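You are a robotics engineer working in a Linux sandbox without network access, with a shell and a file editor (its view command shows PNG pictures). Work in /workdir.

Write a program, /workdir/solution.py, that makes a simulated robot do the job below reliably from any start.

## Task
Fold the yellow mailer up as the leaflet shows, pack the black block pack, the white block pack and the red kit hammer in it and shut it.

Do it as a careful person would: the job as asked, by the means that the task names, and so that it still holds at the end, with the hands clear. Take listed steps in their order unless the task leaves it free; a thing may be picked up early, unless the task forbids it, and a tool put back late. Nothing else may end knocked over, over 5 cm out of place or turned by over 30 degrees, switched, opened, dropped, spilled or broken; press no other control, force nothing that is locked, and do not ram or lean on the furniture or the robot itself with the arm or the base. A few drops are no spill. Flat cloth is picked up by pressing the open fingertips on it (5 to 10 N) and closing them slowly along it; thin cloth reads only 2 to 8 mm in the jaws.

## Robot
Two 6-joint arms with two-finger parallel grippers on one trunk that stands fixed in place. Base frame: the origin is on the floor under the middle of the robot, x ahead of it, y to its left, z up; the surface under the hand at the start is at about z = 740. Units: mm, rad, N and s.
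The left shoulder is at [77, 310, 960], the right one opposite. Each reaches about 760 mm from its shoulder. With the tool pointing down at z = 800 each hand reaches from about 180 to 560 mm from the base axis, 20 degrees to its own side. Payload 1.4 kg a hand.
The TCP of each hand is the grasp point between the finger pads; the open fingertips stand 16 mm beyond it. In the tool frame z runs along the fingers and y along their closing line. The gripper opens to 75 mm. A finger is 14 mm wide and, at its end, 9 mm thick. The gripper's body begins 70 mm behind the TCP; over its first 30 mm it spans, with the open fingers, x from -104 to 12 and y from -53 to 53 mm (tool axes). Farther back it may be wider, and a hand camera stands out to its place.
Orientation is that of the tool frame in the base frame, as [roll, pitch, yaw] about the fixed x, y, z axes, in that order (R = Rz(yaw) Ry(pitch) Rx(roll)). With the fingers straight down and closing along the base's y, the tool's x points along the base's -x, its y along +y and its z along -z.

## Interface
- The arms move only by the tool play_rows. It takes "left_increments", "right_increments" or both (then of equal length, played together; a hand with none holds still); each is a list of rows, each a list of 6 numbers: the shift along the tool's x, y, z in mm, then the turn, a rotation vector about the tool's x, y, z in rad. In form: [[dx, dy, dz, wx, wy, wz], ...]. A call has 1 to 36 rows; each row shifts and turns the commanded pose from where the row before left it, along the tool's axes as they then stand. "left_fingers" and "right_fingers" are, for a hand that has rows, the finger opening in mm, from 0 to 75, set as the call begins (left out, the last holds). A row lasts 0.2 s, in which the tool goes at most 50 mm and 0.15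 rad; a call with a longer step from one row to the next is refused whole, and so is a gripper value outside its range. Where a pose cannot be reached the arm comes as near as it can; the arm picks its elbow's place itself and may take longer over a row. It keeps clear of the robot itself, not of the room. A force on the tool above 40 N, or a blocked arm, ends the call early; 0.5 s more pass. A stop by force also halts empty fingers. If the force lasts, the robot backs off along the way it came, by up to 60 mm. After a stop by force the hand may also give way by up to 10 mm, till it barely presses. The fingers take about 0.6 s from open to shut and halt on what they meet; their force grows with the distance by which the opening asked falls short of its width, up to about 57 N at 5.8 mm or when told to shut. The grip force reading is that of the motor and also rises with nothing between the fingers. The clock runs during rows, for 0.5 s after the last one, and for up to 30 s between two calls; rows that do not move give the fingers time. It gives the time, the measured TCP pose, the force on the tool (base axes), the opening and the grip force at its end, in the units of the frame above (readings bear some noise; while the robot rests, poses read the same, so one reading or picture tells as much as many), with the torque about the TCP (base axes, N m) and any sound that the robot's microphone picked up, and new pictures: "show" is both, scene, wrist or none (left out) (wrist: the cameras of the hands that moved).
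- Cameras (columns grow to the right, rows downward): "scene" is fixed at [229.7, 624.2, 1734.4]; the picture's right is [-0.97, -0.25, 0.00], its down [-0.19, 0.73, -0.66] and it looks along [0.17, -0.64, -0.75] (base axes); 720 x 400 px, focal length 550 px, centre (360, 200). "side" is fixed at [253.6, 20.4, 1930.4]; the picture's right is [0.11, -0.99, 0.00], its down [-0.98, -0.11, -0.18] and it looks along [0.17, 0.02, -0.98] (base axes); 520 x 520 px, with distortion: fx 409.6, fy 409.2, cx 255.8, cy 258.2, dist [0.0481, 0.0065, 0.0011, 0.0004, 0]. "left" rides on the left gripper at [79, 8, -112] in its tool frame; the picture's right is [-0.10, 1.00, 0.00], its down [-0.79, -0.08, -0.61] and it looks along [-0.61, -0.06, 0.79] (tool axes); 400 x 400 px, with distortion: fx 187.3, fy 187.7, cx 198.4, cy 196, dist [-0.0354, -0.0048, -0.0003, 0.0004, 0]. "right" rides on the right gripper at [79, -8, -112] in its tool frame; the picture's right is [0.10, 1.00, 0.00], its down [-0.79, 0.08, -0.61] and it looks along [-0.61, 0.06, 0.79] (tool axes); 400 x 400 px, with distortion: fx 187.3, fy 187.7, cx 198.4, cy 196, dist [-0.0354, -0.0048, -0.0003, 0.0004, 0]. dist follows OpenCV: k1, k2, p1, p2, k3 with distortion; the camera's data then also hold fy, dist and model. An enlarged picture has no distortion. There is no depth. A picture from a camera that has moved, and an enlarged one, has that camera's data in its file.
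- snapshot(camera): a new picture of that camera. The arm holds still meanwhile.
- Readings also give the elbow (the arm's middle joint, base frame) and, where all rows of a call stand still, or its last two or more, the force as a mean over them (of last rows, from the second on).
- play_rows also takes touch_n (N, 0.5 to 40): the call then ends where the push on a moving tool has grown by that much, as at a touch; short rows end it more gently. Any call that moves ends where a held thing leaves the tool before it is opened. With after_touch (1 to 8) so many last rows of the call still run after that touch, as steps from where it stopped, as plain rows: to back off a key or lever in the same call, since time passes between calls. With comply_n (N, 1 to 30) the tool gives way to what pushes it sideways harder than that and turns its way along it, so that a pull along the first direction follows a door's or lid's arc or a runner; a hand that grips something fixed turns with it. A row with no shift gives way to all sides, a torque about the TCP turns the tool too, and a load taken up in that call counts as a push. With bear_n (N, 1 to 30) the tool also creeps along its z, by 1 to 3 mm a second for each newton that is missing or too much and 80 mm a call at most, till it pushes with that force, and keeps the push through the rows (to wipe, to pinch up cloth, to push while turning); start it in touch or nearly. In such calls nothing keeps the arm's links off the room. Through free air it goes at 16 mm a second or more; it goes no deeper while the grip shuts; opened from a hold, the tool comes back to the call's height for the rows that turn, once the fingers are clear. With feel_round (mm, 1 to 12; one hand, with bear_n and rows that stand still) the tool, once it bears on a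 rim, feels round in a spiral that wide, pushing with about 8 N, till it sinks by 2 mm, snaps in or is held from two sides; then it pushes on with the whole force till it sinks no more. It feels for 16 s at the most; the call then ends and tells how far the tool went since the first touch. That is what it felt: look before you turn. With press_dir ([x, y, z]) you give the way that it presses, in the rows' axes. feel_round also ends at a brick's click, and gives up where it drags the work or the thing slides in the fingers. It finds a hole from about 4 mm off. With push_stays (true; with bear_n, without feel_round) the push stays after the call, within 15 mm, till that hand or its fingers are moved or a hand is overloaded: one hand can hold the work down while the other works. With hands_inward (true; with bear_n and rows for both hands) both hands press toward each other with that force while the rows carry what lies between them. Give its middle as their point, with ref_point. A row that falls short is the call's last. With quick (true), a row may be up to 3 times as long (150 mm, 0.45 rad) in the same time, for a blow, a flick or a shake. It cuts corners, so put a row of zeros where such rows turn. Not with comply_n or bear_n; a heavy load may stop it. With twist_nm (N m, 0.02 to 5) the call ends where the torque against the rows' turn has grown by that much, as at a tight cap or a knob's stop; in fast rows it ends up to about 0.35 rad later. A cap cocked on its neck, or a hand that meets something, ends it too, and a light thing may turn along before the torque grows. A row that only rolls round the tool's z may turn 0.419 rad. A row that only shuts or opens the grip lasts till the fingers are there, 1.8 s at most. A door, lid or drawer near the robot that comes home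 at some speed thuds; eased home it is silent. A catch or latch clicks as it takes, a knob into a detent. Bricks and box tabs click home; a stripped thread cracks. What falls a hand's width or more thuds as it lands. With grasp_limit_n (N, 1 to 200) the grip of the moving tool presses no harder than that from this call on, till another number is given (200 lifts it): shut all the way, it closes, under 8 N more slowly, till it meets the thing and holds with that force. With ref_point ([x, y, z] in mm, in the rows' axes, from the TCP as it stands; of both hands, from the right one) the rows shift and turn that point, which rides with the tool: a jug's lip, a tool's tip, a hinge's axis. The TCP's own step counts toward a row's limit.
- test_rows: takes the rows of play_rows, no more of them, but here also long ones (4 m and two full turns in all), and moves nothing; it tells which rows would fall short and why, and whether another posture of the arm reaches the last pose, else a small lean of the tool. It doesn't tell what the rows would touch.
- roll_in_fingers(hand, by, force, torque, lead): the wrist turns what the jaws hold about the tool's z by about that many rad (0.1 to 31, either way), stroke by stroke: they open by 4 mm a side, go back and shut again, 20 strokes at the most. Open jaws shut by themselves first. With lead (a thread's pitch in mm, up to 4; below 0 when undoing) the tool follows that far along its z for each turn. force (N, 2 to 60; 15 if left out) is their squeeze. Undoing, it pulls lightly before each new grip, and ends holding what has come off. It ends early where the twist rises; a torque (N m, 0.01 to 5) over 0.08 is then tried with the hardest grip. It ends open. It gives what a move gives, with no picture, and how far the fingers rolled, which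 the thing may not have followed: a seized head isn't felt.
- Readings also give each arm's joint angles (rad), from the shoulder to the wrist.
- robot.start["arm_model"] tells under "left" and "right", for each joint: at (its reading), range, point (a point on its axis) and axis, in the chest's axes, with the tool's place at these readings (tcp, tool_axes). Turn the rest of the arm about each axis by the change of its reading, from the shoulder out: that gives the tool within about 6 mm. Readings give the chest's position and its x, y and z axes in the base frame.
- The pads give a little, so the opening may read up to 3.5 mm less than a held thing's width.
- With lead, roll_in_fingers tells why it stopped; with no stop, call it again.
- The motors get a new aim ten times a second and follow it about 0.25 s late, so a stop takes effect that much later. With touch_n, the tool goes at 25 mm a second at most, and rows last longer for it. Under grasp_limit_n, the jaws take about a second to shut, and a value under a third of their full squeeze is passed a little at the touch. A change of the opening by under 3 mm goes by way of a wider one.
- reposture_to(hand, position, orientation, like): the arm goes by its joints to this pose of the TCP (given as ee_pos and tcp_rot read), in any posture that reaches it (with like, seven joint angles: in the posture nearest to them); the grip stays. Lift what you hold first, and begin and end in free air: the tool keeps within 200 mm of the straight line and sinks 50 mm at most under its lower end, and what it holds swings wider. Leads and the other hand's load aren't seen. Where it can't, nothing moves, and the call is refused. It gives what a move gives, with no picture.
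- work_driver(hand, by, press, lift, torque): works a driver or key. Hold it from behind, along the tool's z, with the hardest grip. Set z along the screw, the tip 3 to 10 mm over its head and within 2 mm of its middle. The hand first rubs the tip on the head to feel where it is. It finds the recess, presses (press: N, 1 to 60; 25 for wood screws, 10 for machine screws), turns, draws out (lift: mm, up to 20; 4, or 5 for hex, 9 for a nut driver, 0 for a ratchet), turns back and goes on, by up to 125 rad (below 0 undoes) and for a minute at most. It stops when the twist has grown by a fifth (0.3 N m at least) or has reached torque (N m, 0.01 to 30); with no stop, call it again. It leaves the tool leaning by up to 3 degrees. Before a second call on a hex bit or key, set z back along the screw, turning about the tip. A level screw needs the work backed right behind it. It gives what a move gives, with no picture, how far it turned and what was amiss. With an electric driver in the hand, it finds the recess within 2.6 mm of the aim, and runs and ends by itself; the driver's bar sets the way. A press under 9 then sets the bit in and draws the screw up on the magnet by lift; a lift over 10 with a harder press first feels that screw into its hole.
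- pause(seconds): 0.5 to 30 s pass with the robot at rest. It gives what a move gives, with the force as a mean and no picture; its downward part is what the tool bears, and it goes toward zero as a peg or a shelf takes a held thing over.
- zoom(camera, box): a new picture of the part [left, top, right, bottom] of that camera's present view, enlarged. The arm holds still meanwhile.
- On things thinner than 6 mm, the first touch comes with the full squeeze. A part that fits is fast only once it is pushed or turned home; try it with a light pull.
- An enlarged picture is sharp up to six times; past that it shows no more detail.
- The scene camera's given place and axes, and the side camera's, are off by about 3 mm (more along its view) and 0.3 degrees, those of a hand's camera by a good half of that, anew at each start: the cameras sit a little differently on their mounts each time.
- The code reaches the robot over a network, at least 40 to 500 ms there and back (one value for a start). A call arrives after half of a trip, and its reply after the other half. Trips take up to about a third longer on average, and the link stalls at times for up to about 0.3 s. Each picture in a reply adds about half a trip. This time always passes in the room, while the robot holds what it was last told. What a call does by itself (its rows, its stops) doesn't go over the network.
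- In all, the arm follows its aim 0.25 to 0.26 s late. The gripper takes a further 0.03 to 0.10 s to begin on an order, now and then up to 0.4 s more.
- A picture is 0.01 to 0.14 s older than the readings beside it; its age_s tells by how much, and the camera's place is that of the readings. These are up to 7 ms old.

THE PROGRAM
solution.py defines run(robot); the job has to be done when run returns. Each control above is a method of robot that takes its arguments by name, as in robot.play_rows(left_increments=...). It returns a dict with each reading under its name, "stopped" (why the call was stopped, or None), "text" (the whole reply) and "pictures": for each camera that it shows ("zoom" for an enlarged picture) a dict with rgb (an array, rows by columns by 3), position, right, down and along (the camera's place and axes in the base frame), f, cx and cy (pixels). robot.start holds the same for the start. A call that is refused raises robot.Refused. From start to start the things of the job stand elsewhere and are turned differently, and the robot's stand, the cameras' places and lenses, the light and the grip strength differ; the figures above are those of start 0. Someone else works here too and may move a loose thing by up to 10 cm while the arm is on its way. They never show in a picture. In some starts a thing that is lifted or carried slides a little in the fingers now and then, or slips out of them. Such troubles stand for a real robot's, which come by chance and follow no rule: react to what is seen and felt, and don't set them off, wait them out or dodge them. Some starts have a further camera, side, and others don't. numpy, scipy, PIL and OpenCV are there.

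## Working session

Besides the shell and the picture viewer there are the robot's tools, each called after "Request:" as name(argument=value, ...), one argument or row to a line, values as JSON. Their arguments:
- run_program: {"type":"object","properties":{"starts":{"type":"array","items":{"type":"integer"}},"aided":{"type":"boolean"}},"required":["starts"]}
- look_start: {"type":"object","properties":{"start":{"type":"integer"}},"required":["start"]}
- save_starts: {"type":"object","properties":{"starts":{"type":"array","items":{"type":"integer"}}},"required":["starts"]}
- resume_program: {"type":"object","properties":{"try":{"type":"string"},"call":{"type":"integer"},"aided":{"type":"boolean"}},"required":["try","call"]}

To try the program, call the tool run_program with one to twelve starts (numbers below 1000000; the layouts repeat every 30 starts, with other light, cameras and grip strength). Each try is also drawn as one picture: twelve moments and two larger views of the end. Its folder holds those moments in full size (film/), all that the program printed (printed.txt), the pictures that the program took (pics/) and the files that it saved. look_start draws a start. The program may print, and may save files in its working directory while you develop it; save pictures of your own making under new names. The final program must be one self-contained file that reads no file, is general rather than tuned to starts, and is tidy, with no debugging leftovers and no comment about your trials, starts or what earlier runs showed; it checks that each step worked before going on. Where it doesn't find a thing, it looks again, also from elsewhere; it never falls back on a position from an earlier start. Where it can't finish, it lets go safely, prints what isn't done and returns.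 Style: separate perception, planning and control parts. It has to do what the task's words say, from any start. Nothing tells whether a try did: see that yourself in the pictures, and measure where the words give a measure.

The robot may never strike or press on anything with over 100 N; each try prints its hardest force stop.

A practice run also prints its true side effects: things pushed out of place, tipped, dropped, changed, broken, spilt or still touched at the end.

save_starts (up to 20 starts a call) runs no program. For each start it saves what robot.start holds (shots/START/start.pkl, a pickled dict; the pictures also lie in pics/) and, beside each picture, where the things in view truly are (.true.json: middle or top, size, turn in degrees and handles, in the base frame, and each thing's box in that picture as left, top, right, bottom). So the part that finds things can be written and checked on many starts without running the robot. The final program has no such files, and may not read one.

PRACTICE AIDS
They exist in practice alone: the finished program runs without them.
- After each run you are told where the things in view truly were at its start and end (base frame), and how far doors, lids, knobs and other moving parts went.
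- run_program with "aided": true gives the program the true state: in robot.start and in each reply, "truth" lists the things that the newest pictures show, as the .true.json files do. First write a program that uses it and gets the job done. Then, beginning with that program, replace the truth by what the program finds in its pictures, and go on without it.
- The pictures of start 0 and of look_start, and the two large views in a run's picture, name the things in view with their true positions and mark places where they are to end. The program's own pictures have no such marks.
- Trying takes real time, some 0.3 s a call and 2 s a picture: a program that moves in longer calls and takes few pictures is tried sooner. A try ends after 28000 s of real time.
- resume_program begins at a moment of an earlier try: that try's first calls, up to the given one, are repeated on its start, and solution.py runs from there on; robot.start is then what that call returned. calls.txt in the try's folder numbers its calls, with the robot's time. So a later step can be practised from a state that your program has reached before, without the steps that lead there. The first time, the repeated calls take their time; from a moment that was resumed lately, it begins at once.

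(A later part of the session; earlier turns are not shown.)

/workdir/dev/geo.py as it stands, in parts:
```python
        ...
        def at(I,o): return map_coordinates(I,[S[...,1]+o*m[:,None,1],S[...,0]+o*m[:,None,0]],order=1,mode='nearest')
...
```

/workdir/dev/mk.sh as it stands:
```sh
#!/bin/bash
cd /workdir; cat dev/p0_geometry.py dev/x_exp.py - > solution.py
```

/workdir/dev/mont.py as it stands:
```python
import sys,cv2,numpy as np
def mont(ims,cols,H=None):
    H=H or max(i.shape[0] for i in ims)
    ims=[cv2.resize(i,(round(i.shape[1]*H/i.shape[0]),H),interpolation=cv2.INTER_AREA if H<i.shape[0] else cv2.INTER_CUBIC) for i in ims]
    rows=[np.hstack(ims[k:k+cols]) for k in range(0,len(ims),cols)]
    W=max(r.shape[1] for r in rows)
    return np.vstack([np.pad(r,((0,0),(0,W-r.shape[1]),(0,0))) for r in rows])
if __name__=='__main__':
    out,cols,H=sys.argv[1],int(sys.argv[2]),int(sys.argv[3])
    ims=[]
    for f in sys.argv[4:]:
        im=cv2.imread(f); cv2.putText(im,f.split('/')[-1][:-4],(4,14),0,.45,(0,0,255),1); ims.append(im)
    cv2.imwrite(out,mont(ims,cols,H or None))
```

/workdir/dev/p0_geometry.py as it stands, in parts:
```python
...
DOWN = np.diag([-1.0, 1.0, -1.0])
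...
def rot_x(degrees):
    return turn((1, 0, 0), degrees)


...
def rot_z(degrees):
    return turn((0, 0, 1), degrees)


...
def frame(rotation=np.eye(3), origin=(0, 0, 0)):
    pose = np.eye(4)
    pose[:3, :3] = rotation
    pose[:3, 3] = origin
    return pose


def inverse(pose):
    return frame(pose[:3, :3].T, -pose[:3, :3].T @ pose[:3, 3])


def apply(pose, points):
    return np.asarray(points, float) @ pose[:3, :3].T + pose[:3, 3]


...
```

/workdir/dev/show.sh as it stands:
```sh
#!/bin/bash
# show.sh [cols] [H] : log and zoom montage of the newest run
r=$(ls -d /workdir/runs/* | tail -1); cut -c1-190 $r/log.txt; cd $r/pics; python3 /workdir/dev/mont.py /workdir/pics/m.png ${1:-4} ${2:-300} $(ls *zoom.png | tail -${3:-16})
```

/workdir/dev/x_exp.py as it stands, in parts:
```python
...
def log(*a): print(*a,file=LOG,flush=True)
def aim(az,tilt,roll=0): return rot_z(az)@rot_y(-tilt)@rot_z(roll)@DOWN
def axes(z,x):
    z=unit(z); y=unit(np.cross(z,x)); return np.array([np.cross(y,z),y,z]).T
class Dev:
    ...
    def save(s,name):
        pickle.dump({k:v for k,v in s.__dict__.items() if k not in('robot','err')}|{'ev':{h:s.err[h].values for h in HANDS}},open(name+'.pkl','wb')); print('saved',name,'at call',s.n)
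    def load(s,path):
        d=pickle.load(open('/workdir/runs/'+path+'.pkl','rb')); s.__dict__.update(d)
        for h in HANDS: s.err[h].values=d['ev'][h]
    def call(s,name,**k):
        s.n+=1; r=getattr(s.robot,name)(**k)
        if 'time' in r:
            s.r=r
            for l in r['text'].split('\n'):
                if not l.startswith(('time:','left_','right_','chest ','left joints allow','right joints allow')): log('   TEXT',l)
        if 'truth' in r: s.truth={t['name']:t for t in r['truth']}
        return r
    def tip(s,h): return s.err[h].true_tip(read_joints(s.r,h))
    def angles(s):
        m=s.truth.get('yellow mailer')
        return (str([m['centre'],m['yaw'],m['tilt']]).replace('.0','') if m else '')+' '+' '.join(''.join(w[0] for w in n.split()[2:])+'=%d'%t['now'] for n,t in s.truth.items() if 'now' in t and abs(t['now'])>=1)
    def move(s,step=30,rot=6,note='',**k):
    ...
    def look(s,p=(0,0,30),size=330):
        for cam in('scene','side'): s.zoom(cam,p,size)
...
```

Request:
resume_program(
  try="008_start0",
  call=28,
  aided=true,
)

```text
start 0: the program ran to its end; ended at 87 s after 8 calls; force stops 0; side effects: kitbox back is still touched; kitbox right back ear is still touched; picture: runs/016_start0/film.png
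truly, at the start (base frame, mm): yellow mailer middle [382.0, -214.0, 741.0], turned -98.0 degrees; black block pack middle [414.0, 159.0, 756.0], turned -121.0 degrees; yellow mailer inside top [386.0, -214.0, 743.0], turned -98.0 degrees; white block pack middle [490.0, 122.0, 756.0], turned -118.0 degrees; red kit hammer middle [605.0, 65.0, 756.0], turned -26.0 degrees; black two-by-six brick middle [374.0, 441.0, 746.0], turned -91.0 degrees; black two-by-six brick middle [324.0, 438.0, 746.0], turned 92.0 degrees; yellow two-by-two brick middle [423.0, 453.0, 746.0], turned 95.0 degrees; white base plate middle [380.0, 579.0, 742.0], turned -88.0 degrees; black two-by-four brick middle [426.0, 395.0, 746.0], turned 86.0 degrees; yellow mailer front wall middle [282.0, -200.0, 741.0], turned to 0.0 degrees (shut 90.0, open 0.0); black two-by-four brick middle [374.0, 364.0, 746.0], turned 88.0 degrees; black two-by-four brick middle [324.0, 362.0, 746.0], turned -90.0 degrees; yellow mailer left front ear middle [302.0, -66.0, 741.0], turned to -0.0 degrees (shut 90.0, open 0.0); yellow mailer left outer wall middle [403.0, -71.0, 741.0], turned to 0.0 degrees (shut 90.0, open 0.0); black two-by-four brick middle [420.0, 329.0, 746.0], turned -88.0 degrees
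truly, at the end (base frame, mm): yellow mailer middle [383.0, -213.0, 742.0], turned -98.0 degrees; black block pack middle [414.0, 159.0, 756.0], turned -121.0 degrees; yellow mailer inside top [387.0, -214.0, 743.0], turned -98.0 degrees; white block pack middle [490.0, 122.0, 756.0], turned -118.0 degrees; red kit hammer middle [605.0, 65.0, 756.0], turned -26.0 degrees; yellow mailer right back ear middle [464.0, -358.0, 755.0], turned to 26.9 degrees (shut 90.0, open 0.0); yellow mailer left back ear middle [501.0, -93.0, 742.0], turned to 0.0 degrees (shut 90.0, open 0.0); yellow mailer back wall middle [484.0, -227.0, 741.0], turned to 0.0 degrees (shut 90.0, open 0.0); yellow mailer left outer wall middle [403.0, -70.0, 742.0], turned to 0.0 degrees (shut 90.0, open 0.0); yellow mailer right outer wall middle [363.0, -356.0, 742.0], turned to 0.0 degrees (shut 90.0, open 0.0); yellow mailer left lid wing middle [601.0, -119.0, 742.0], turned to 0.0 degrees (shut 90.0, open 0.0); yellow mailer right lid wing middle [567.0, -364.0, 742.0], turned to 0.0 degrees (shut 90.0, open 0.0); yellow mailer right wall top middle [357.0, -394.0, 742.0], turned to -0.0 degrees (shut 90.0, open 0.0); yellow mailer left wall top middle [408.0, -32.0, 742.0], turned to -0.0 degrees (shut 90.0, open 0.0); yellow mailer right inner wall middle [352.0, -432.0, 742.0], turned to -0.0 degrees (shut 90.0, open 0.0); yellow mailer lid middle [583.0, -241.0, 742.0], turned to 0.0 degrees (shut 90.0, open 0.0)
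truly, parts that move: yellow mailer front wall turns from 90 (shut) to 0 (open) degrees: 0 at the start, 0 to 0 on the way, 0 at the end; yellow mailer left front ear turns from 90 (shut) to 0 (open) degrees: -0 at the start, -0 to -0 on the way, 0 at the end; yellow mailer left outer wall turns from 90 (shut) to 0 (open) degrees: 0 at the start, 0 to 0 on the way, 0 at the end; yellow mailer right inner wall turns from 90 (shut) to 0 (open) degrees: 0 at the start, 0 to 0 on the way, -0 at the end; yellow mailer right wall top turns from 90 (shut) to 0 (open) degrees: 0 at the start, 0 to 0 on the way, -0 at the end; yellow mailer right outer wall turns from 90 (shut) to 0 (open) degrees: 0 at the start, 0 to 0 on the way, 0 at the end; yellow mailer right front ear turns from 90 (shut) to 0 (open) degrees: -0 at the start, -0 to -0 on the way, 0 at the end; yellow mailer right back ear turns from 90 (shut) to 0 (open) degrees: 0 at the start, 0 to 26.9 on the way, 26.9 at the end
```

```bash
cd /workdir; dev/show.sh 2 300
```

```text
29 over l at [95.4 81.1 15.1] err [0.4 1.1 5.1] push [ 1.3 -1.2 -2.1] F 2 w 0.0  | [[382, -214, 741], -98, 0] 
30 press l at [92.6 83.5  3.2] err [-2.4  3.5 -0.8] push [  0.4  -0.5 -10.8] F 11 w 0.0  | [[382, -214, 742], -98, 0] 
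31  r at [  97.2 -173.2   15.3] err [2.2 0.8 3.3] push [-0.  -0.4 -1.4] F 1 w 75.1  | [[382, -214, 742], -98, 0] 
32 down r at [  97.3 -173.3    3.3] err [2.3 0.7 0.3] push [-0.1 -0.2 -1.7] F 2 w 75.1  | [[382, -214, 742], -98, 0] 
33 in r at [  94.6 -164.6    1.9] err [-0.4  2.9 -1.1] push [ 0.3  6.9 -0.8] F 8 w 75.1  | [[383, -213, 742], -98, 0] 
34 arc r at [  94.8 -158.5   30.1] err [ -0.2 -18.6  -1.1] push [ 0.7  5.3 -1.1] F 5 w 75.1  | [[383, -213, 742], -98, 0] rbe=26
```

```bash
cd /workdir; dev/mk.sh <<'E'
def run(robot):
    d=Dev(robot); d.load('008_start0/held')
    RL=aim(-45,40,0); RL2=aim(-40,45,0)
    d.move(left=[frame(RL,(0,42,5)),frame(RL,(0,42,40)),frame(RL2,(95,80,30)),frame(RL2,(95,80,10))],step=8,note='over')
    d.move(left=[frame(RL2,(95,80,4)),(frame(RL2,(95,80,4)),(0,0,-12))],step=3,note='press')
    d.at['right']=np.array([0,-37.5,0])
    def P(v,z,t=3): return frame(rot_x(t)@DOWN,(95,v,z))@frame(origin=(0,37.5,0))
    def E(a,t,dep,f,up=0):
        c,s=np.cos(np.radians(a)),np.sin(np.radians(a)); return (P(-106-61.5*c+dep*np.sin(np.radians(t)),61.5*s+3-dep*np.cos(np.radians(t)),t),(0,f,up))
    def free(W):
        d.move(right=W,note='free',step=10); d.call('pause',seconds=3); log(d.angles())
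    d.move(right=[P(-200,120),P(-180,30),P(-174,12)],right_fingers=75)
    for k in range(3):
        d.move(right=[P(-174,12),P(-174,3),(P(-174,3),(0,0,-1.5))],step=4,note='down')
        a=d.truth['yellow mailer right back ear']['now']; dep=a*1.07
        d.move(right=[(P(-167.5,3),(0,8-dep/3,-1))]*2,step=3,note='in')
        if a>12: break
        d.move(right=[E(a+7,3,dep,8,1.5),E(a+14,3,dep+1,7,1),E(a+21,3,dep+2,6,.5),E(a+28,3,dep+4,5,0),E(a+36,3,dep+8,4,0),E(a+45,3,dep+12,3,0)],step=12,rot=8,note='arc')
        if d.truth['yellow mailer right back ear']['now']>40: break
        free([P(-185,30)])
    d.look((95,-110,40),200)
    d.move(right=[P(-130,25,3),P(-110,40,3)],step=6,note='90')
    d.look((95,-110,40),200)
    free([P(-130,25,3),P(-175,10,3)])
    d.move(right=[P(-130,20,3),P(-110,40,3),P(-85,40,-10)],step=6,note='120')
    free([P(-110,40,3),P(-130,25,3),P(-175,10,3)])
    d.save('e120')
    d.call('pause',seconds=30); log(d.angles())
    d.look((95,-110,40),200)
E
```

```text
(no output)
```

Request:
resume_program(
  try="008_start0",
  call=28,
  aided=true,
)

```text
start 0: the program ran to its end; ended at 168 s after 31 calls; force stops 0; side effects: kitbox back is still touched; picture: runs/017_start0/film.png
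truly, at the start (base frame, mm): yellow mailer middle [382.0, -214.0, 741.0], turned -98.0 degrees; black block pack middle [414.0, 159.0, 756.0], turned -121.0 degrees; yellow mailer inside top [386.0, -214.0, 743.0], turned -98.0 degrees; white block pack middle [490.0, 122.0, 756.0], turned -118.0 degrees; red kit hammer middle [605.0, 65.0, 756.0], turned -26.0 degrees; black two-by-six brick middle [374.0, 441.0, 746.0], turned -91.0 degrees; black two-by-six brick middle [324.0, 438.0, 746.0], turned 92.0 degrees; yellow two-by-two brick middle [423.0, 453.0, 746.0], turned 95.0 degrees; white base plate middle [380.0, 579.0, 742.0], turned -88.0 degrees; black two-by-four brick middle [426.0, 395.0, 746.0], turned 86.0 degrees; yellow mailer front wall middle [282.0, -200.0, 741.0], turned to 0.0 degrees (shut 90.0, open 0.0); black two-by-four brick middle [374.0, 364.0, 746.0], turned 88.0 degrees; black two-by-four brick middle [324.0, 362.0, 746.0], turned -90.0 degrees; yellow mailer left front ear middle [302.0, -66.0, 741.0], turned to -0.0 degrees (shut 90.0, open 0.0); yellow mailer left outer wall middle [403.0, -71.0, 741.0], turned to 0.0 degrees (shut 90.0, open 0.0); black two-by-four brick middle [420.0, 329.0, 746.0], turned -88.0 degrees
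truly, at the end (base frame, mm): yellow mailer middle [386.0, -195.0, 742.0], turned -98.0 degrees; black block pack middle [414.0, 160.0, 756.0], turned -121.0 degrees; yellow mailer inside top [390.0, -195.0, 743.0], turned -98.0 degrees; white block pack middle [490.0, 123.0, 756.0], turned -118.0 degrees; red kit hammer middle [605.0, 66.0, 756.0], turned -26.0 degrees; yellow mailer right back ear middle [467.0, -343.0, 742.0], turned to 0.7 degrees (shut 90.0, open 0.0); yellow mailer left back ear middle [504.0, -75.0, 742.0], turned to 0.0 degrees (shut 90.0, open 0.0); yellow mailer back wall middle [487.0, -209.0, 741.0], turned to 0.0 degrees (shut 90.0, open 0.0); yellow mailer right outer wall middle [366.0, -337.0, 742.0], turned to 0.0 degrees (shut 90.0, open 0.0); yellow mailer right wall top middle [360.0, -376.0, 742.0], turned to 0.0 degrees (shut 90.0, open 0.0); yellow mailer left outer wall middle [406.0, -52.0, 742.0], turned to 0.0 degrees (shut 90.0, open 0.0); yellow mailer right lid wing middle [570.0, -346.0, 742.0], turned to 0.0 degrees (shut 90.0, open 0.0); yellow mailer right inner wall middle [355.0, -414.0, 742.0], turned to -0.0 degrees (shut 90.0, open 0.0); yellow mailer left lid wing middle [604.0, -101.0, 742.0], turned to 0.0 degrees (shut 90.0, open 0.0); yellow mailer lid middle [586.0, -223.0, 741.0], turned to 0.0 degrees (shut 90.0, open 0.0); yellow mailer left wall top middle [411.0, -14.0, 742.0], turned to -0.0 degrees (shut 90.0, open 0.0)
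truly, parts that move: yellow mailer front wall turns from 90 (shut) to 0 (open) degrees: 0 at the start, 0 to 0 on the way, 0 at the end; yellow mailer left front ear turns from 90 (shut) to 0 (open) degrees: -0 at the start, -0 to -0 on the way, 0 at the end; yellow mailer left outer wall turns from 90 (shut) to 0 (open) degrees: 0 at the start, 0 to 0 on the way, 0 at the end; yellow mailer right inner wall turns from 90 (shut) to 0 (open) degrees: 0 at the start, 0 to 0 on the way, -0 at the end; yellow mailer right wall top turns from 90 (shut) to 0 (open) degrees: 0 at the start, 0 to 0 on the way, 0 at the end; yellow mailer right outer wall turns from 90 (shut) to 0 (open) degrees: 0 at the start, 0 to 0 on the way, 0 at the end; yellow mailer right front ear turns from 90 (shut) to 0 (open) degrees: -0 at the start, -0 to -0 on the way, 0 at the end; yellow mailer right back ear turns from 90 (shut) to 0 (open) degrees: 0 at the start, 0 to 0.7 on the way, 0.7 at the end
saved e120 at call 56
```

```bash
cd /workdir; dev/show.sh 2 300
```

```text
29 over l at [95.7 81.4 13.4] err [0.7 1.4 3.4] push [ 1.2 -1.1 -1.6] F 3 w 0.0  | [[382, -214, 741], -98, 0] 
   TEXT stops so far: 1
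   TEXT stopped in row 10 (left hand): the arm was blocked (hand on something outside); the commanded pose is now the measured one
30 press l at [98.  78.6  9.7] err [ 3.  -1.4  5.7] push [ -0.5   0.3 -12.5] F 1 w 0.0 stopped in row 10 (left hand): the arm was blocked (hand on something outside); the commanded pose is n
   TEXT stops so far: 1
31  r at [  98.  -174.    15.8] err [ 3.  -0.   3.8] push [-0.  -0.2 -1.6] F 2 w 75.1  | [[383, -214, 741], -98, 0] 
   TEXT stops so far: 1
32 down r at [  96.7 -174.5    1.7] err [ 1.7 -0.5 -1.3] push [ 0.3 -0.1 -1.3] F 5 w 75.1  | [[383, -214, 741], -98, 0] 
   TEXT stops so far: 1
33 in r at [  96.  -148.3    1.8] err [ 1.  19.2 -1.2] push [ 0.   4.6 -1.2] F 5 w 75.1  | [[385, -196, 742], -98, 0] 
   TEXT stops so far: 1
34 arc r at [  94.1 -134.5   29.9] err [-0.9 14.3 -4.6] push [0.4 0.3 1.3] F 1 w 75.1  | [[385, -196, 742], -98, 0] 
   TEXT stops so far: 1
35 free r at [  97.  -183.1   31.3] err [2.  1.9 1.3] push [ 0.2 -0.2 -0.8] F 1 w 75.1  | [[385, -196, 742], -98, 0] 
   TEXT stops so far: 1
[[385, -196, 742], -98, 0] 
   TEXT stops so far: 1
37 down r at [  97.4 -173.4    2.6] err [ 2.4  0.6 -0.4] push [-0.1  0.  -1.4] F 1 w 75.1  | [[385, -196, 742], -98, 0] 
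   TEXT stops so far: 1
38 in r at [  94.9 -148.2    2.3] err [-0.1 19.3 -0.7] push [ 0.2  4.3 -1.5] F 5 w 75.1  | [[385, -196, 742], -98, 0] 
   TEXT stops so far: 1
39 arc r at [  95.1 -133.    30.2] err [ 0.1 15.6 -4.3] push [0.2 0.  1.2] F 1 w 75.1  | [[386, -195, 742], -98, 0] 
   TEXT stops so far: 1
40 free r at [  97.7 -184.4   32.4] err [2.7 0.6 2.4] push [ 0.1 -0.3 -1.2] F 1 w 75.1  | [[386, -195, 742], -98, 0] 
   TEXT stops so far: 1
[[386, -195, 742], -98, 0] 
   TEXT stops so far: 1
42 down r at [  95.1 -174.1    2.4] err [ 0.1 -0.1 -0.6] push [-0.2  0.1 -1.1] F 4 w 75.1  | [[386, -195, 742], -98, 0] 
   TEXT stops so far: 1
43 in r at [  95. -147.    2.] err [-0.  20.5 -1. ] push [ 0.3  4.3 -1.5] F 5 w 75.1  | [[386, -195, 742], -98, 0] 
   TEXT stops so far: 1
44 arc r at [  93.4 -132.9   32. ] err [-1.6 16.  -2.6] push [0.3 0.1 0.5] F 3 w 75.1  | [[386, -195, 742], -98, 0] 
   TEXT stops so far: 1
45 free r at [  98.1 -184.9   34.5] err [3.1 0.1 4.5] push [-0.  -0.5 -1.9] F 2 w 75.1  | [[386, -195, 742], -98, 0] 
   TEXT stops so far: 1
[[386, -195, 742], -98, 0] 
   TEXT stops so far: 1
49 90 r at [  94.  -110.8   37.2] err [-1.  -0.8 -2.8] push [0.4 0.1 0.9] F 2 w 75.1  | [[386, -195, 742], -98, 0] 
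   TEXT stops so far: 1
52 free r at [  97.3 -173.6   14.7] err [2.3 1.4 4.7] push [ 0.1 -0.3 -2.1] F 1 w 75.1  | [[386, -195, 742], -98, 0] 
   TEXT stops so far: 1
[[386, -195, 742], -98, 0] 
   TEXT stops so far: 1
54 120 r at [ 96.3 -84.7  42.1] err [1.3 0.3 2.1] push [ 0.  -0.1 -0.8] F 5 w 75.1  | [[386, -195, 742], -98, 0] 
   TEXT stops so far: 1
55 free r at [  97.3 -176.9   14.3] err [ 2.3 -1.9  4.3] push [ 0.1  0.4 -1.8] F 1 w 75.1  | [[386, -195, 742], -98, 0] 
   TEXT stops so far: 1
[[386, -195, 742], -98, 0] 
   TEXT stops so far: 1
[[386, -195, 742], -98, 0] 
```

```bash
cd /workdir
python3 - <<'E'
s=open('dev/x_exp.py').read()
s=s.replace("if not l.startswith(('time:',","if not l.startswith(('stops so far','time:',")
s=s.replace("        if 'truth' in r: s.truth","        if r.get('stopped') and not k.get('touch_n'): raise RuntimeError(r['stopped'])\n        if 'truth' in r: s.truth")
s=s.replace("    def angles(s):","    def sync(s):\n        t=s.truth['yellow mailer']; s.M=frame(rot_z(t['yaw']+90),[*t['centre'][:2],740])\n    def angles(s):")
open('dev/x_exp.py','w').write(s)
E
dev/mk.sh <<'E'
def run(robot):
    d=Dev(robot); d.load('005_start0/cal')
    RR=aim(80,30,0)
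    d.move(right=[frame(RR,(25,0,120)),frame(RR,(25,0,20)),frame(RR,(25,0,4)),(frame(RR,(25,0,4)),(0,0,-10))],step=15,note='press',right_fingers=0)
    d.move(right=[(frame(RR,(-45,-10,4)),(-4,0,-10)),(frame(RR,(-45,-10,4)),(0,0,-10))],step=7,note='drag')
    d.sync()
    d.at['left']=np.array([0,-25,0])
    def P(v,z,t): 
        R=axes((0,-np.sin(np.radians(t)),-np.cos(np.radians(t))),(-1,0,0)); return frame(R,(-120,v,z))@frame(origin=-d.at['left'])
    if P(0,0,45)[2,3]<0: d.at['left']*=-1
    d.move(left=[P(200,120,45),P(190,10,45),P(180,-15,45)],left_fingers=50)
    d.look((-110,130,10),200)
    def E(a,t,dep,f=0,up=0):
        c,s=np.cos(np.radians(a)),np.sin(np.radians(a)); return (P(106+61.5*c-dep*np.sin(np.radians(t)),61.5*s-dep*np.cos(np.radians(t)),t),(0,-f,up))
    d.move(left=[E(0,45,20),E(15,45,20,0,1),E(30,45,20,1,1),E(45,40,20,1,1)],step=6,note='45')
    d.look((-110,130,10),200)
    def free(W):
        d.move(left=W,note='free',step=10); d.call('pause',seconds=3); log(d.angles())
    free([E(15,45,20),E(0,45,20)])
    d.save('e45')
    d.move(left=[E(15,45,20,0,1),E(30,45,20,1,1),E(45,40,20,1,1),E(70,20,20,1,.5),E(90,5,20,1)],step=6,note='90')
    d.look((-110,130,10),200)
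    free([E(70,20,20),E(45,40,20),E(15,45,20)])
    d.save('e90')
E
```

```text
(no output)
```

Request:
resume_program(
  try="005_start0",
  call=26,
  aided=true,
)

```text
start 0: the program ran to its end; ended at 94 s after 15 calls; force stops 0; side effects: kitbox is still touched; picture: runs/018_start0/film.png
truly, at the start (base frame, mm): yellow mailer middle [382.0, -214.0, 741.0], turned -98.0 degrees; black block pack middle [414.0, 159.0, 756.0], turned -121.0 degrees; yellow mailer inside top [386.0, -214.0, 743.0], turned -98.0 degrees; white block pack middle [490.0, 122.0, 756.0], turned -118.0 degrees; red kit hammer middle [605.0, 65.0, 756.0], turned -26.0 degrees; black two-by-six brick middle [374.0, 441.0, 746.0], turned -91.0 degrees; black two-by-six brick middle [324.0, 438.0, 746.0], turned 92.0 degrees; yellow two-by-two brick middle [423.0, 453.0, 746.0], turned 95.0 degrees; white base plate middle [380.0, 579.0, 742.0], turned -88.0 degrees; black two-by-four brick middle [426.0, 395.0, 746.0], turned 86.0 degrees; yellow mailer front wall middle [282.0, -200.0, 741.0], turned to 0.0 degrees (shut 90.0, open 0.0); black two-by-four brick middle [374.0, 364.0, 746.0], turned 88.0 degrees; black two-by-four brick middle [324.0, 362.0, 746.0], turned -90.0 degrees; yellow mailer left front ear middle [302.0, -66.0, 741.0], turned to -0.0 degrees (shut 90.0, open 0.0); yellow mailer left outer wall middle [403.0, -71.0, 741.0], turned to 0.0 degrees (shut 90.0, open 0.0); black two-by-four brick middle [420.0, 329.0, 746.0], turned -88.0 degrees
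truly, at the end (base frame, mm): yellow mailer middle [337.0, -214.0, 741.0], turned -98.0 degrees; black block pack middle [414.0, 159.0, 756.0], turned -121.0 degrees; yellow mailer inside top [341.0, -214.0, 743.0], turned -98.0 degrees; white block pack middle [490.0, 122.0, 756.0], turned -118.0 degrees; red kit hammer middle [605.0, 65.0, 756.0], turned -26.0 degrees; yellow mailer left front ear middle [255.0, -66.0, 742.0], turned to 0.0 degrees (shut 90.0, open 0.0); yellow mailer back wall middle [438.0, -228.0, 741.0], turned to 0.0 degrees (shut 90.0, open 0.0); yellow mailer front wall middle [236.0, -200.0, 742.0], turned to 0.0 degrees (shut 90.0, open 0.0); yellow mailer left wall top middle [362.0, -33.0, 742.0], turned to 0.0 degrees (shut 90.0, open 0.0); yellow mailer left outer wall middle [356.0, -71.0, 742.0], turned to 0.0 degrees (shut 90.0, open 0.0); yellow mailer left inner wall middle [367.0, 5.0, 742.0], turned to -0.0 degrees (shut 90.0, open 0.0); yellow mailer right outer wall middle [317.0, -356.0, 742.0], turned to 0.0 degrees (shut 90.0, open 0.0); yellow mailer right back ear middle [418.0, -361.0, 742.0], turned to 0.0 degrees (shut 90.0, open 0.0); yellow mailer left back ear middle [455.0, -94.0, 742.0], turned to 0.0 degrees (shut 90.0, open 0.0); yellow mailer right front ear middle [219.0, -334.0, 742.0], turned to -0.0 degrees (shut 90.0, open 0.0); yellow mailer right wall top middle [312.0, -395.0, 742.0], turned to -0.0 degrees (shut 90.0, open 0.0)
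truly, parts that move: yellow mailer front wall turns from 90 (shut) to 0 (open) degrees: 0 at the start, 0 to 0 on the way, 0 at the end; yellow mailer left front ear turns from 90 (shut) to 0 (open) degrees: -0 at the start, -0 to -0 on the way, 0 at the end; yellow mailer left outer wall turns from 90 (shut) to 0 (open) degrees: 0 at the start, 0 to 0 on the way, 0 at the end; yellow mailer right inner wall turns from 90 (shut) to 0 (open) degrees: 0 at the start, 0 to 0 on the way, 0 at the end; yellow mailer right wall top turns from 90 (shut) to 0 (open) degrees: 0 at the start, 0 to 0 on the way, -0 at the end; yellow mailer right outer wall turns from 90 (shut) to 0 (open) degrees: 0 at the start, 0 to 0 on the way, 0 at the end; yellow mailer right front ear turns from 90 (shut) to 0 (open) degrees: -0 at the start, -0 to -0 on the way, -0 at the end; yellow mailer right back ear turns from 90 (shut) to 0 (open) degrees: 0 at the start, 0 to 0 on the way, 0 at the end
saved e45 at call 36
saved e90 at call 41
```

```bash
cd /workdir; dev/show.sh 2 300
```

```text
27 press r at [27.6 -2.5  6.1] err [ 2.6 -2.5  2.1] push [  0.4   1.2 -11.8] F 13 w 0.0  | [[382, -214, 741], -98, 0] 
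28 drag r at [-31.3 -11.7   6.6] err [13.7 -1.7  2.6] push [ -0.9   0.8 -10. ] F 9 w 0.0  | [[337, -214, 741], -98, 0] 
   TEXT left hand out of reach, approached as far as the arm can: row 14 (row 14: the arm would meet the robot's body; short by 13.0 mm and 0.0 rad)
29  l at [-120.5  184.6   -2. ] err [-0.5  4.6 13. ] push [ -0.6 -11.  -11. ] F 2 w 50.1  | [[337, -214, 741], -98, 0] 
   TEXT left hand out of reach, approached as far as the arm can: row 2 (row 2: the arm would meet the robot's body; short by 6.0 mm and 0.0 rad)
32 45 l at [-119.6  182.2   -1.9] err [  0.4  45.5 -30.1] push [-3.8  3.  -5.4] F 2 w 50.1  | [[337, -214, 741], -98, 0] 
   TEXT left hand out of reach, approached as far as the arm can: row 1 (row 1: the arm would meet the robot's body; short by 14.0 mm and 0.017 rad)
35 free l at [-119.6  182.2   -1.9] err [ 0.4 28.8 12.2] push [ -2.5 -21.3 -22.2] F 1 w 50.1  | [[337, -214, 741], -98, 0] 
[[337, -214, 741], -98, 0] 
   ARMGAP 90 -14
37 90 l at [-119.2  124.7   55. ] err [ 0.8 20.4 13.5] push [-1.6  0.1 -3.9] F 2 w 50.1  | [[337, -214, 741], -98, 0] 
   ARMGAP free -2
40 free l at [-118.6  177.5   15.5] err [ 1.4 26.3 13.7] push [ -2.  -21.2 -21.2] F 1 w 50.1  | [[337, -214, 741], -98, 0] 
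[[337, -214, 741], -98, 0] 
```

View /workdir/pics/m.png

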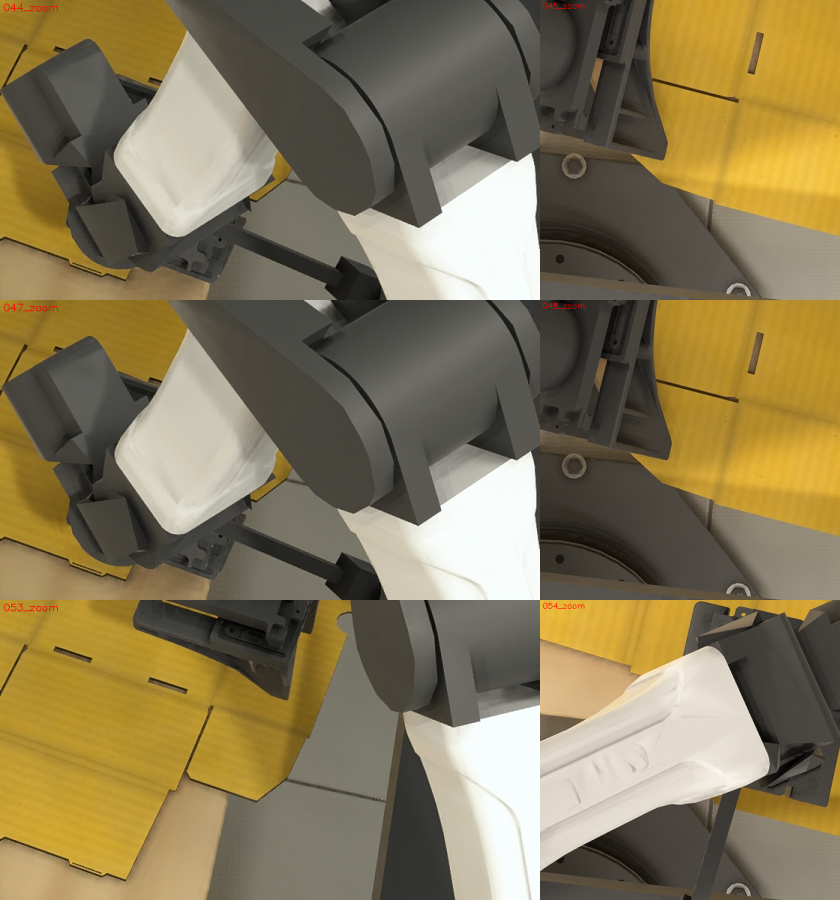

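```bash
cd /workdir
dev/mk.sh <<'E'
def run(robot):
    d=Dev(robot); d.load('005_start0/cal')
    # near finger is on -v (tool -y); far fingertip outer corner is the pivot
    def P(v,z,t,w): return frame(rot_x(t)@DOWN,(95,v,z))@frame(origin=(0,w/2,0))   # near pad corner at v,z
    def Q(v,z,t,w): return frame(rot_x(t)@DOWN,(95,v,z))@frame(origin=(0,-w/2-9,0))   # far outer corner
    d.at['right']=np.array([0,-37.5,0])
    d.move(right=[P(-175,120,4,75),P(-173,12,4,75)],right_fingers=75)
    d.move(right=[P(-173,3,4,75),(P(-173,3,4,75),(0,0,-1)),(P(-166,3,4,75),(0,1,-1))],step=3,note='in')
    d.at['right']=np.array([0,20,0])
    d.move(right=[(P(-166,2,-2,75),(0,0,-5)),(P(-166,2,-2,75),(0,0,-12))],step=3,rot=2,note='press')
    d.look((95,-130,20),160)
    d.move(right=[(P(-166,2,-2,75),(0,0,-12))]*7,right_fingers=0,grasp_limit_n=7,note='close')
    w=d.r['right_width']; d.at['right']=np.array([0,w/2+9,0]); v0=apply(inverse(d.M)@d.goal['right'],d.at['right'])[1]
    for a in (15,30,45,60):
        d.move(right=[(Q(v0,3,-a,w),(0,0,-12))],rot=3,note='a%d'%a)
        if a in(30,60): d.look((95,-120,30),160)
    d.save('a60')
    d.move(right=[(Q(v0,3,-60,w),(0,0,0))],note='unload')
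    d.move(right=[Q(v0+5,20,-60,w)]*3,right_fingers=75,note='open')
    d.move(right=[Q(v0,80,-30,w)],note='away'); d.call('pause',seconds=3); log(d.angles()); d.call('pause',seconds=20); log(d.angles())
    d.save('free')
E
```

```text
(no output)
```

Request:
resume_program(
  try="005_start0",
  call=26,
  aided=true,
)

```text
start 0: the program ran to its end; ended at 114 s after 19 calls; force stops 0; side effects: none; picture: runs/019_start0/film.png
truly, at the start (base frame, mm): yellow mailer middle [382.0, -214.0, 741.0], turned -98.0 degrees; black block pack middle [414.0, 159.0, 756.0], turned -121.0 degrees; yellow mailer inside top [386.0, -214.0, 743.0], turned -98.0 degrees; white block pack middle [490.0, 122.0, 756.0], turned -118.0 degrees; red kit hammer middle [605.0, 65.0, 756.0], turned -26.0 degrees; black two-by-six brick middle [374.0, 441.0, 746.0], turned -91.0 degrees; black two-by-six brick middle [324.0, 438.0, 746.0], turned 92.0 degrees; yellow two-by-two brick middle [423.0, 453.0, 746.0], turned 95.0 degrees; white base plate middle [380.0, 579.0, 742.0], turned -88.0 degrees; black two-by-four brick middle [426.0, 395.0, 746.0], turned 86.0 degrees; yellow mailer front wall middle [282.0, -200.0, 741.0], turned to 0.0 degrees (shut 90.0, open 0.0); black two-by-four brick middle [374.0, 364.0, 746.0], turned 88.0 degrees; black two-by-four brick middle [324.0, 362.0, 746.0], turned -90.0 degrees; yellow mailer left front ear middle [302.0, -66.0, 741.0], turned to -0.0 degrees (shut 90.0, open 0.0); yellow mailer left outer wall middle [403.0, -71.0, 741.0], turned to 0.0 degrees (shut 90.0, open 0.0); black two-by-four brick middle [420.0, 329.0, 746.0], turned -88.0 degrees
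truly, at the end (base frame, mm): yellow mailer middle [380.0, -212.0, 742.0], turned -97.0 degrees; black block pack middle [414.0, 159.0, 756.0], turned -121.0 degrees; yellow mailer inside top [384.0, -212.0, 743.0], turned -97.0 degrees; white block pack middle [490.0, 122.0, 756.0], turned -118.0 degrees; red kit hammer middle [605.0, 65.0, 756.0], turned -26.0 degrees; yellow mailer right back ear middle [463.0, -359.0, 742.0], turned to 0.2 degrees (shut 90.0, open 0.0); yellow mailer right outer wall middle [362.0, -355.0, 742.0], turned to 0.0 degrees (shut 90.0, open 0.0); yellow mailer right lid wing middle [566.0, -361.0, 742.0], turned to 0.2 degrees (shut 90.0, open 0.0); yellow mailer right wall top middle [357.0, -393.0, 742.0], turned to -0.0 degrees (shut 90.0, open 0.0); yellow mailer back wall middle [482.0, -225.0, 742.0], turned to -0.0 degrees (shut 90.0, open 0.0); yellow mailer right inner wall middle [352.0, -431.0, 742.0], turned to -0.0 degrees (shut 90.0, open 0.0); yellow mailer lid middle [581.0, -238.0, 742.0], turned to 0.0 degrees (shut 90.0, open 0.0); yellow mailer right front ear middle [263.0, -333.0, 742.0], turned to 0.0 degrees (shut 90.0, open 0.0); yellow mailer front wall middle [279.0, -199.0, 742.0], turned to 0.0 degrees (shut 90.0, open 0.0); yellow mailer tuck flap middle [677.0, -250.0, 741.0], turned to -0.0 degrees (shut 90.0, open 0.0); yellow mailer left back ear middle [498.0, -91.0, 742.0], turned to 0.1 degrees (shut 90.0, open 0.0)
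truly, parts that move: yellow mailer front wall turns from 90 (shut) to 0 (open) degrees: 0 at the start, 0 to 0 on the way, 0 at the end; yellow mailer left front ear turns from 90 (shut) to 0 (open) degrees: -0 at the start, -0 to -0 on the way, -0 at the end; yellow mailer left outer wall turns from 90 (shut) to 0 (open) degrees: 0 at the start, 0 to 0 on the way, 0 at the end; yellow mailer right inner wall turns from 90 (shut) to 0 (open) degrees: 0 at the start, 0 to 0 on the way, -0 at the end; yellow mailer right wall top turns from 90 (shut) to 0 (open) degrees: 0 at the start, 0 to 0 on the way, -0 at the end; yellow mailer right outer wall turns from 90 (shut) to 0 (open) degrees: 0 at the start, 0 to 0 on the way, 0 at the end; yellow mailer right front ear turns from 90 (shut) to 0 (open) degrees: -0 at the start, -0 to -0 on the way, 0 at the end; yellow mailer right back ear turns from 90 (shut) to 0 (open) degrees: 0 at the start, 0 to 0.2 on the way, 0.2 at the end
saved a60 at call 40
saved free at call 45
```

```bash
cd /workdir; dev/show.sh 2 300
```

```text
27  r at [  96.9 -174.8   16.4] err [ 1.9 -1.8  4.4] push [-0.3 -0.  -1.4] F 4 w 75.1  | [[382, -214, 741], -98, 0] 
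28 in r at [  94.7 -164.2    3.9] err [-0.3  1.8  0.9] push [ 0.1  0.5 -1.4] F 5 w 75.1  | [[382, -213, 742], -98, 0] 
29 press r at [  94.6 -108.     1.6] err [-0.4  0.5  1.6] push [  0.3  -0.1 -12.7] F 12 w 75.0  | [[382, -213, 742], -98, 0] 
32 close r at [  97.8 -102.7    1.7] err [2.8 5.9 1.8] push [  0.1  -0.5 -12.4] F 11 w 0.0  | [[382, -216, 742], -98, 0] 
33 a15 r at [  97.8 -110.9    0.8] err [ 2.8  8.6 -2.2] push [ -0.   -1.3 -11.3] F 12 w 0.0  | [[382, -216, 742], -98, 0] 
34 a30 r at [  98.2 -110.5    0.4] err [ 3.2  9.  -2.6] push [  0.1  -1.4 -11.8] F 12 w 0.0  | [[382, -216, 742], -98, 0] 
37 a45 r at [  97.8 -109.6   -0.1] err [ 2.8 10.  -3.1] push [ -0.1  -1.8 -12.1] F 13 w 0.0  | [[382, -216, 742], -98, 0] 
38 a60 r at [  97.4 -111.2   -0.9] err [ 2.4  8.4 -3.9] push [ -0.5  -2.2 -11.6] F 13 w 0.0  | [[382, -216, 742], -98, 0] 
41 unload r at [  94.2 -119.4    4.9] err [-0.8  0.1  1.9] push [-0.2 -0.2 -0.3] F 5 w 0.0  | [[380, -219, 742], -99, 0] 
   MARGIN open right 1 [ 12.7  79.  -44.8  -2.7 -54.1 -37.1]
42 open r at [  97.1 -121.8   36.6] err [ 2.1 -7.3 16.6] push [-0.9  0.7 -2.8] F 4 w 74.3  | [[381, -215, 742], -97, 0] 
43 away r at [  95.7 -118.3   79.1] err [ 0.7  1.2 -0.9] push [ 0.3  0.  -0.1] F 2 w 74.6  | [[380, -212, 742], -97, 0] 
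[[380, -212, 742], -97, 0] 
[[380, -212, 742], -97, 0] 
```

View /workdir/pics/m.png

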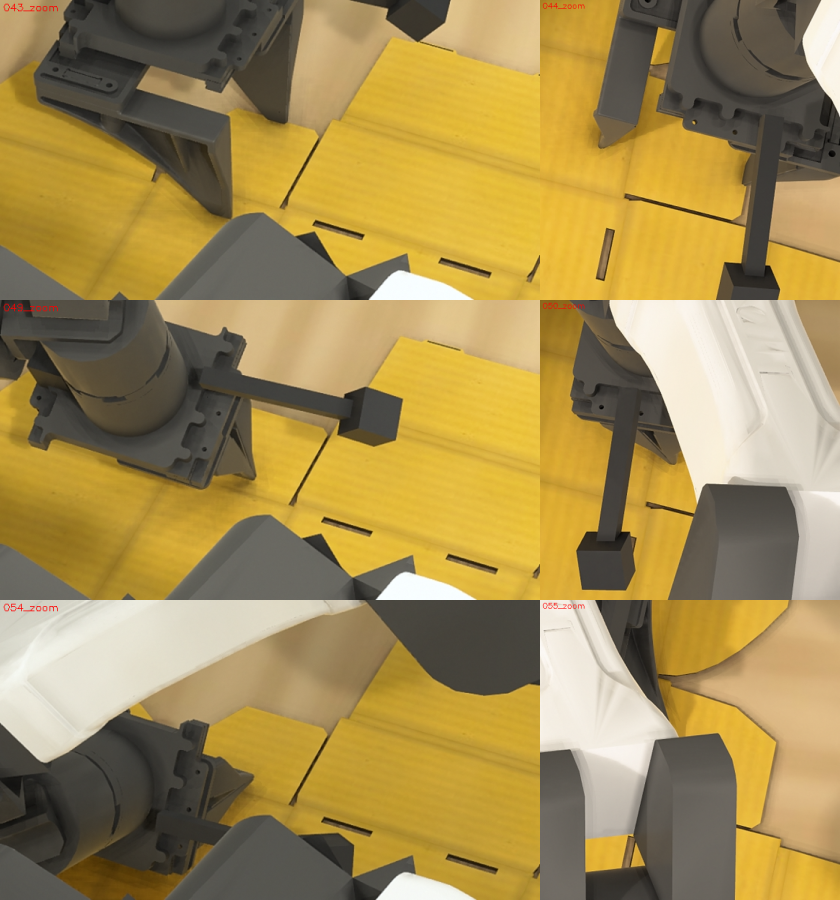

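```bash
cd /workdir; dev/mk.sh <<'E'
def run(robot):
    d=Dev(robot); d.load('005_start0/cal')
    def P(v,z,t,w): return frame(rot_x(t)@DOWN,(95,v,z))@frame(origin=(0,w/2,0))   # near pad corner at v,z
    def Q(v,z,t,w): return frame(rot_x(t)@DOWN,(95,v,z))@frame(origin=(0,-w/2-9,0))   # far outer corner
    d.at['right']=np.array([0,8,0])
    d.move(right=[P(-173,120,2,75),P(-173,12,2,75)],right_fingers=75)
    d.move(right=[P(-173,2,2,75),(P(-173,2,2,75),(0,0,-12))],step=3,rot=2,note='press')
    d.look((95,-130,20),160)
    d.move(right=[(P(-173,2,2,75),(0,0,-12))]*9,right_fingers=0,grasp_limit_n=8,note='close')
    w=d.r['right_width']; d.at['right']=np.array([0,w/2+9,0]); v0=apply(inverse(d.M)@d.tip('right'),d.at['right'])[1]
    d.save('closed')
    if w<50: return
    for a in (5,15,30,45,60):
        d.move(right=[(Q(v0,3,-a,w),(0,0,-12))],rot=3,note='a%d'%a)
        if a in(30,60): d.look((95,-120,30),160)
        if d.r['right_width']<40: return
    d.save('a60')
    d.move(right=[(Q(v0,3,-60,w),(0,0,0))],note='unload')
    d.move(right=[Q(v0+5,10,-55,w)]*3,right_fingers=75,note='open')
    d.move(right=[Q(v0,80,-30,w)],note='away'); d.call('pause',seconds=3); log(d.angles()); d.call('pause',seconds=20); log(d.angles())
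    d.save('free')
E
```

```text
(no output)
```

Request:
resume_program(
  try="005_start0",
  call=26,
  aided=true,
)

```text
start 0: the program ran to its end; ended at 82 s after 10 calls; force stops 0; side effects: kitbox right back ear is still touched; picture: runs/020_start0/film.png
truly, at the start (base frame, mm): yellow mailer middle [382.0, -214.0, 741.0], turned -98.0 degrees; black block pack middle [414.0, 159.0, 756.0], turned -121.0 degrees; yellow mailer inside top [386.0, -214.0, 743.0], turned -98.0 degrees; white block pack middle [490.0, 122.0, 756.0], turned -118.0 degrees; red kit hammer middle [605.0, 65.0, 756.0], turned -26.0 degrees; black two-by-six brick middle [374.0, 441.0, 746.0], turned -91.0 degrees; black two-by-six brick middle [324.0, 438.0, 746.0], turned 92.0 degrees; yellow two-by-two brick middle [423.0, 453.0, 746.0], turned 95.0 degrees; white base plate middle [380.0, 579.0, 742.0], turned -88.0 degrees; black two-by-four brick middle [426.0, 395.0, 746.0], turned 86.0 degrees; yellow mailer front wall middle [282.0, -200.0, 741.0], turned to 0.0 degrees (shut 90.0, open 0.0); black two-by-four brick middle [374.0, 364.0, 746.0], turned 88.0 degrees; black two-by-four brick middle [324.0, 362.0, 746.0], turned -90.0 degrees; yellow mailer left front ear middle [302.0, -66.0, 741.0], turned to -0.0 degrees (shut 90.0, open 0.0); yellow mailer left outer wall middle [403.0, -71.0, 741.0], turned to 0.0 degrees (shut 90.0, open 0.0); black two-by-four brick middle [420.0, 329.0, 746.0], turned -88.0 degrees
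truly, at the end (base frame, mm): yellow mailer middle [383.0, -215.0, 742.0], turned -98.0 degrees; black block pack middle [414.0, 159.0, 756.0], turned -121.0 degrees; yellow mailer inside top [387.0, -215.0, 743.0], turned -98.0 degrees; white block pack middle [490.0, 122.0, 756.0], turned -118.0 degrees; red kit hammer middle [605.0, 65.0, 756.0], turned -26.0 degrees; yellow mailer right back ear middle [464.0, -362.0, 744.0], turned to 5.0 degrees (shut 90.0, open 0.0); yellow mailer right outer wall middle [363.0, -357.0, 742.0], turned to 0.0 degrees (shut 90.0, open 0.0); yellow mailer right lid wing middle [567.0, -366.0, 742.0], turned to 0.1 degrees (shut 90.0, open 0.0); yellow mailer back wall middle [484.0, -229.0, 741.0], turned to -0.0 degrees (shut 90.0, open 0.0); yellow mailer right wall top middle [357.0, -396.0, 742.0], turned to -0.0 degrees (shut 90.0, open 0.0); yellow mailer right inner wall middle [352.0, -434.0, 742.0], turned to 0.0 degrees (shut 90.0, open 0.0); yellow mailer lid middle [583.0, -243.0, 741.0], turned to 0.0 degrees (shut 90.0, open 0.0); yellow mailer right front ear middle [264.0, -334.0, 742.0], turned to 0.1 degrees (shut 90.0, open 0.0); yellow mailer front wall middle [282.0, -200.0, 742.0], turned to -0.0 degrees (shut 90.0, open 0.0); yellow mailer tuck flap middle [679.0, -257.0, 742.0], turned to -0.0 degrees (shut 90.0, open 0.0); yellow mailer left back ear middle [502.0, -95.0, 742.0], turned to 0.0 degrees (shut 90.0, open 0.0)
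truly, parts that move: yellow mailer front wall turns from 90 (shut) to 0 (open) degrees: 0 at the start, 0 to 0 on the way, -0 at the end; yellow mailer left front ear turns from 90 (shut) to 0 (open) degrees: -0 at the start, -0 to -0 on the way, -0 at the end; yellow mailer left outer wall turns from 90 (shut) to 0 (open) degrees: 0 at the start, 0 to 0 on the way, 0 at the end; yellow mailer right inner wall turns from 90 (shut) to 0 (open) degrees: 0 at the start, 0 to 0 on the way, 0 at the end; yellow mailer right wall top turns from 90 (shut) to 0 (open) degrees: 0 at the start, 0 to 0 on the way, -0 at the end; yellow mailer right outer wall turns from 90 (shut) to 0 (open) degrees: 0 at the start, 0 to 0.1 on the way, 0 at the end; yellow mailer right front ear turns from 90 (shut) to 0 (open) degrees: -0 at the start, -0 to 0.1 on the way, 0.1 at the end; yellow mailer right back ear turns from 90 (shut) to 0 (open) degrees: 0 at the start, 0 to 17.3 on the way, 5 at the end
saved closed at call 31
```

```bash
cd /workdir; dev/show.sh 2 300
```

```text
27  r at [  96.5 -128.2   17.8] err [ 1.5 -0.6  4.2] push [-0.1 -0.  -1.7] F 2 w 75.1  | [[382, -214, 741], -98, 0] 
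28 press r at [  95.4 -130.3    1.2] err [ 0.4 -2.8 -2.4] push [  0.1   0.6 -11. ] F 11 w 75.0  | [[382, -214, 742], -98, 0] 
31 close r at [  95.4 -130.     1.1] err [ 0.4 -2.5 -2.5] push [  0.2   0.5 -11. ] F 10 w 65.3  | [[383, -214, 742], -98, 0] 
32 a5 r at [ 96.  -96.2   1.5] err [ 1.   0.2 -1.5] push [  0.1  -0.1 -11.3] F 10 w 62.9  | [[383, -214, 742], -98, 0] rbe=6
33 a15 r at [ 95.5 -95.6   0.3] err [ 0.5  0.8 -2.7] push [  0.5  -0.1 -11.2] F 10 w 62.5  | [[383, -214, 742], -98, 0] rbe=17
34 a30 r at [ 96.9 -91.3  -4.5] err [ 1.9  5.1 -7.5] push [ 0.3 -0.3 -9.6] F 8 w 37.6  | [[383, -214, 742], -98, 0] rbe=5
```

```bash
cd /workdir; dev/mk.sh <<'E'
def run(robot):
    d=Dev(robot); d.load('020_start0/closed')
    def Q(v,z,t,w): return frame(rot_x(t)@DOWN,(95,v,z))@frame(origin=(0,-w/2-9,0))   # far outer corner
    w=63; d.at['right']=np.array([0,w/2+9,0]); v0=-96.4
    d.move(right=[(Q(v0,3,-50,w),(0,0,-12))],rot=8,note='a50')
    for k in range(3): d.call('pause',seconds=.5); log(d.angles(),d.r['right_width'])
    d.look((95,-120,30),160)
    d.move(right=[(Q(v0,3,-50,w),(0,0,0))],note='unload')
    d.move(right=[Q(v0+5,10,-50,w)]*3,right_fingers=75,note='open')
    d.move(right=[Q(v0,80,-30,w)],note='away'); d.call('pause',seconds=3); log(d.angles()); d.call('pause',seconds=20); log(d.angles())
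    d.save('free')
E
```

```text
(no output)
```

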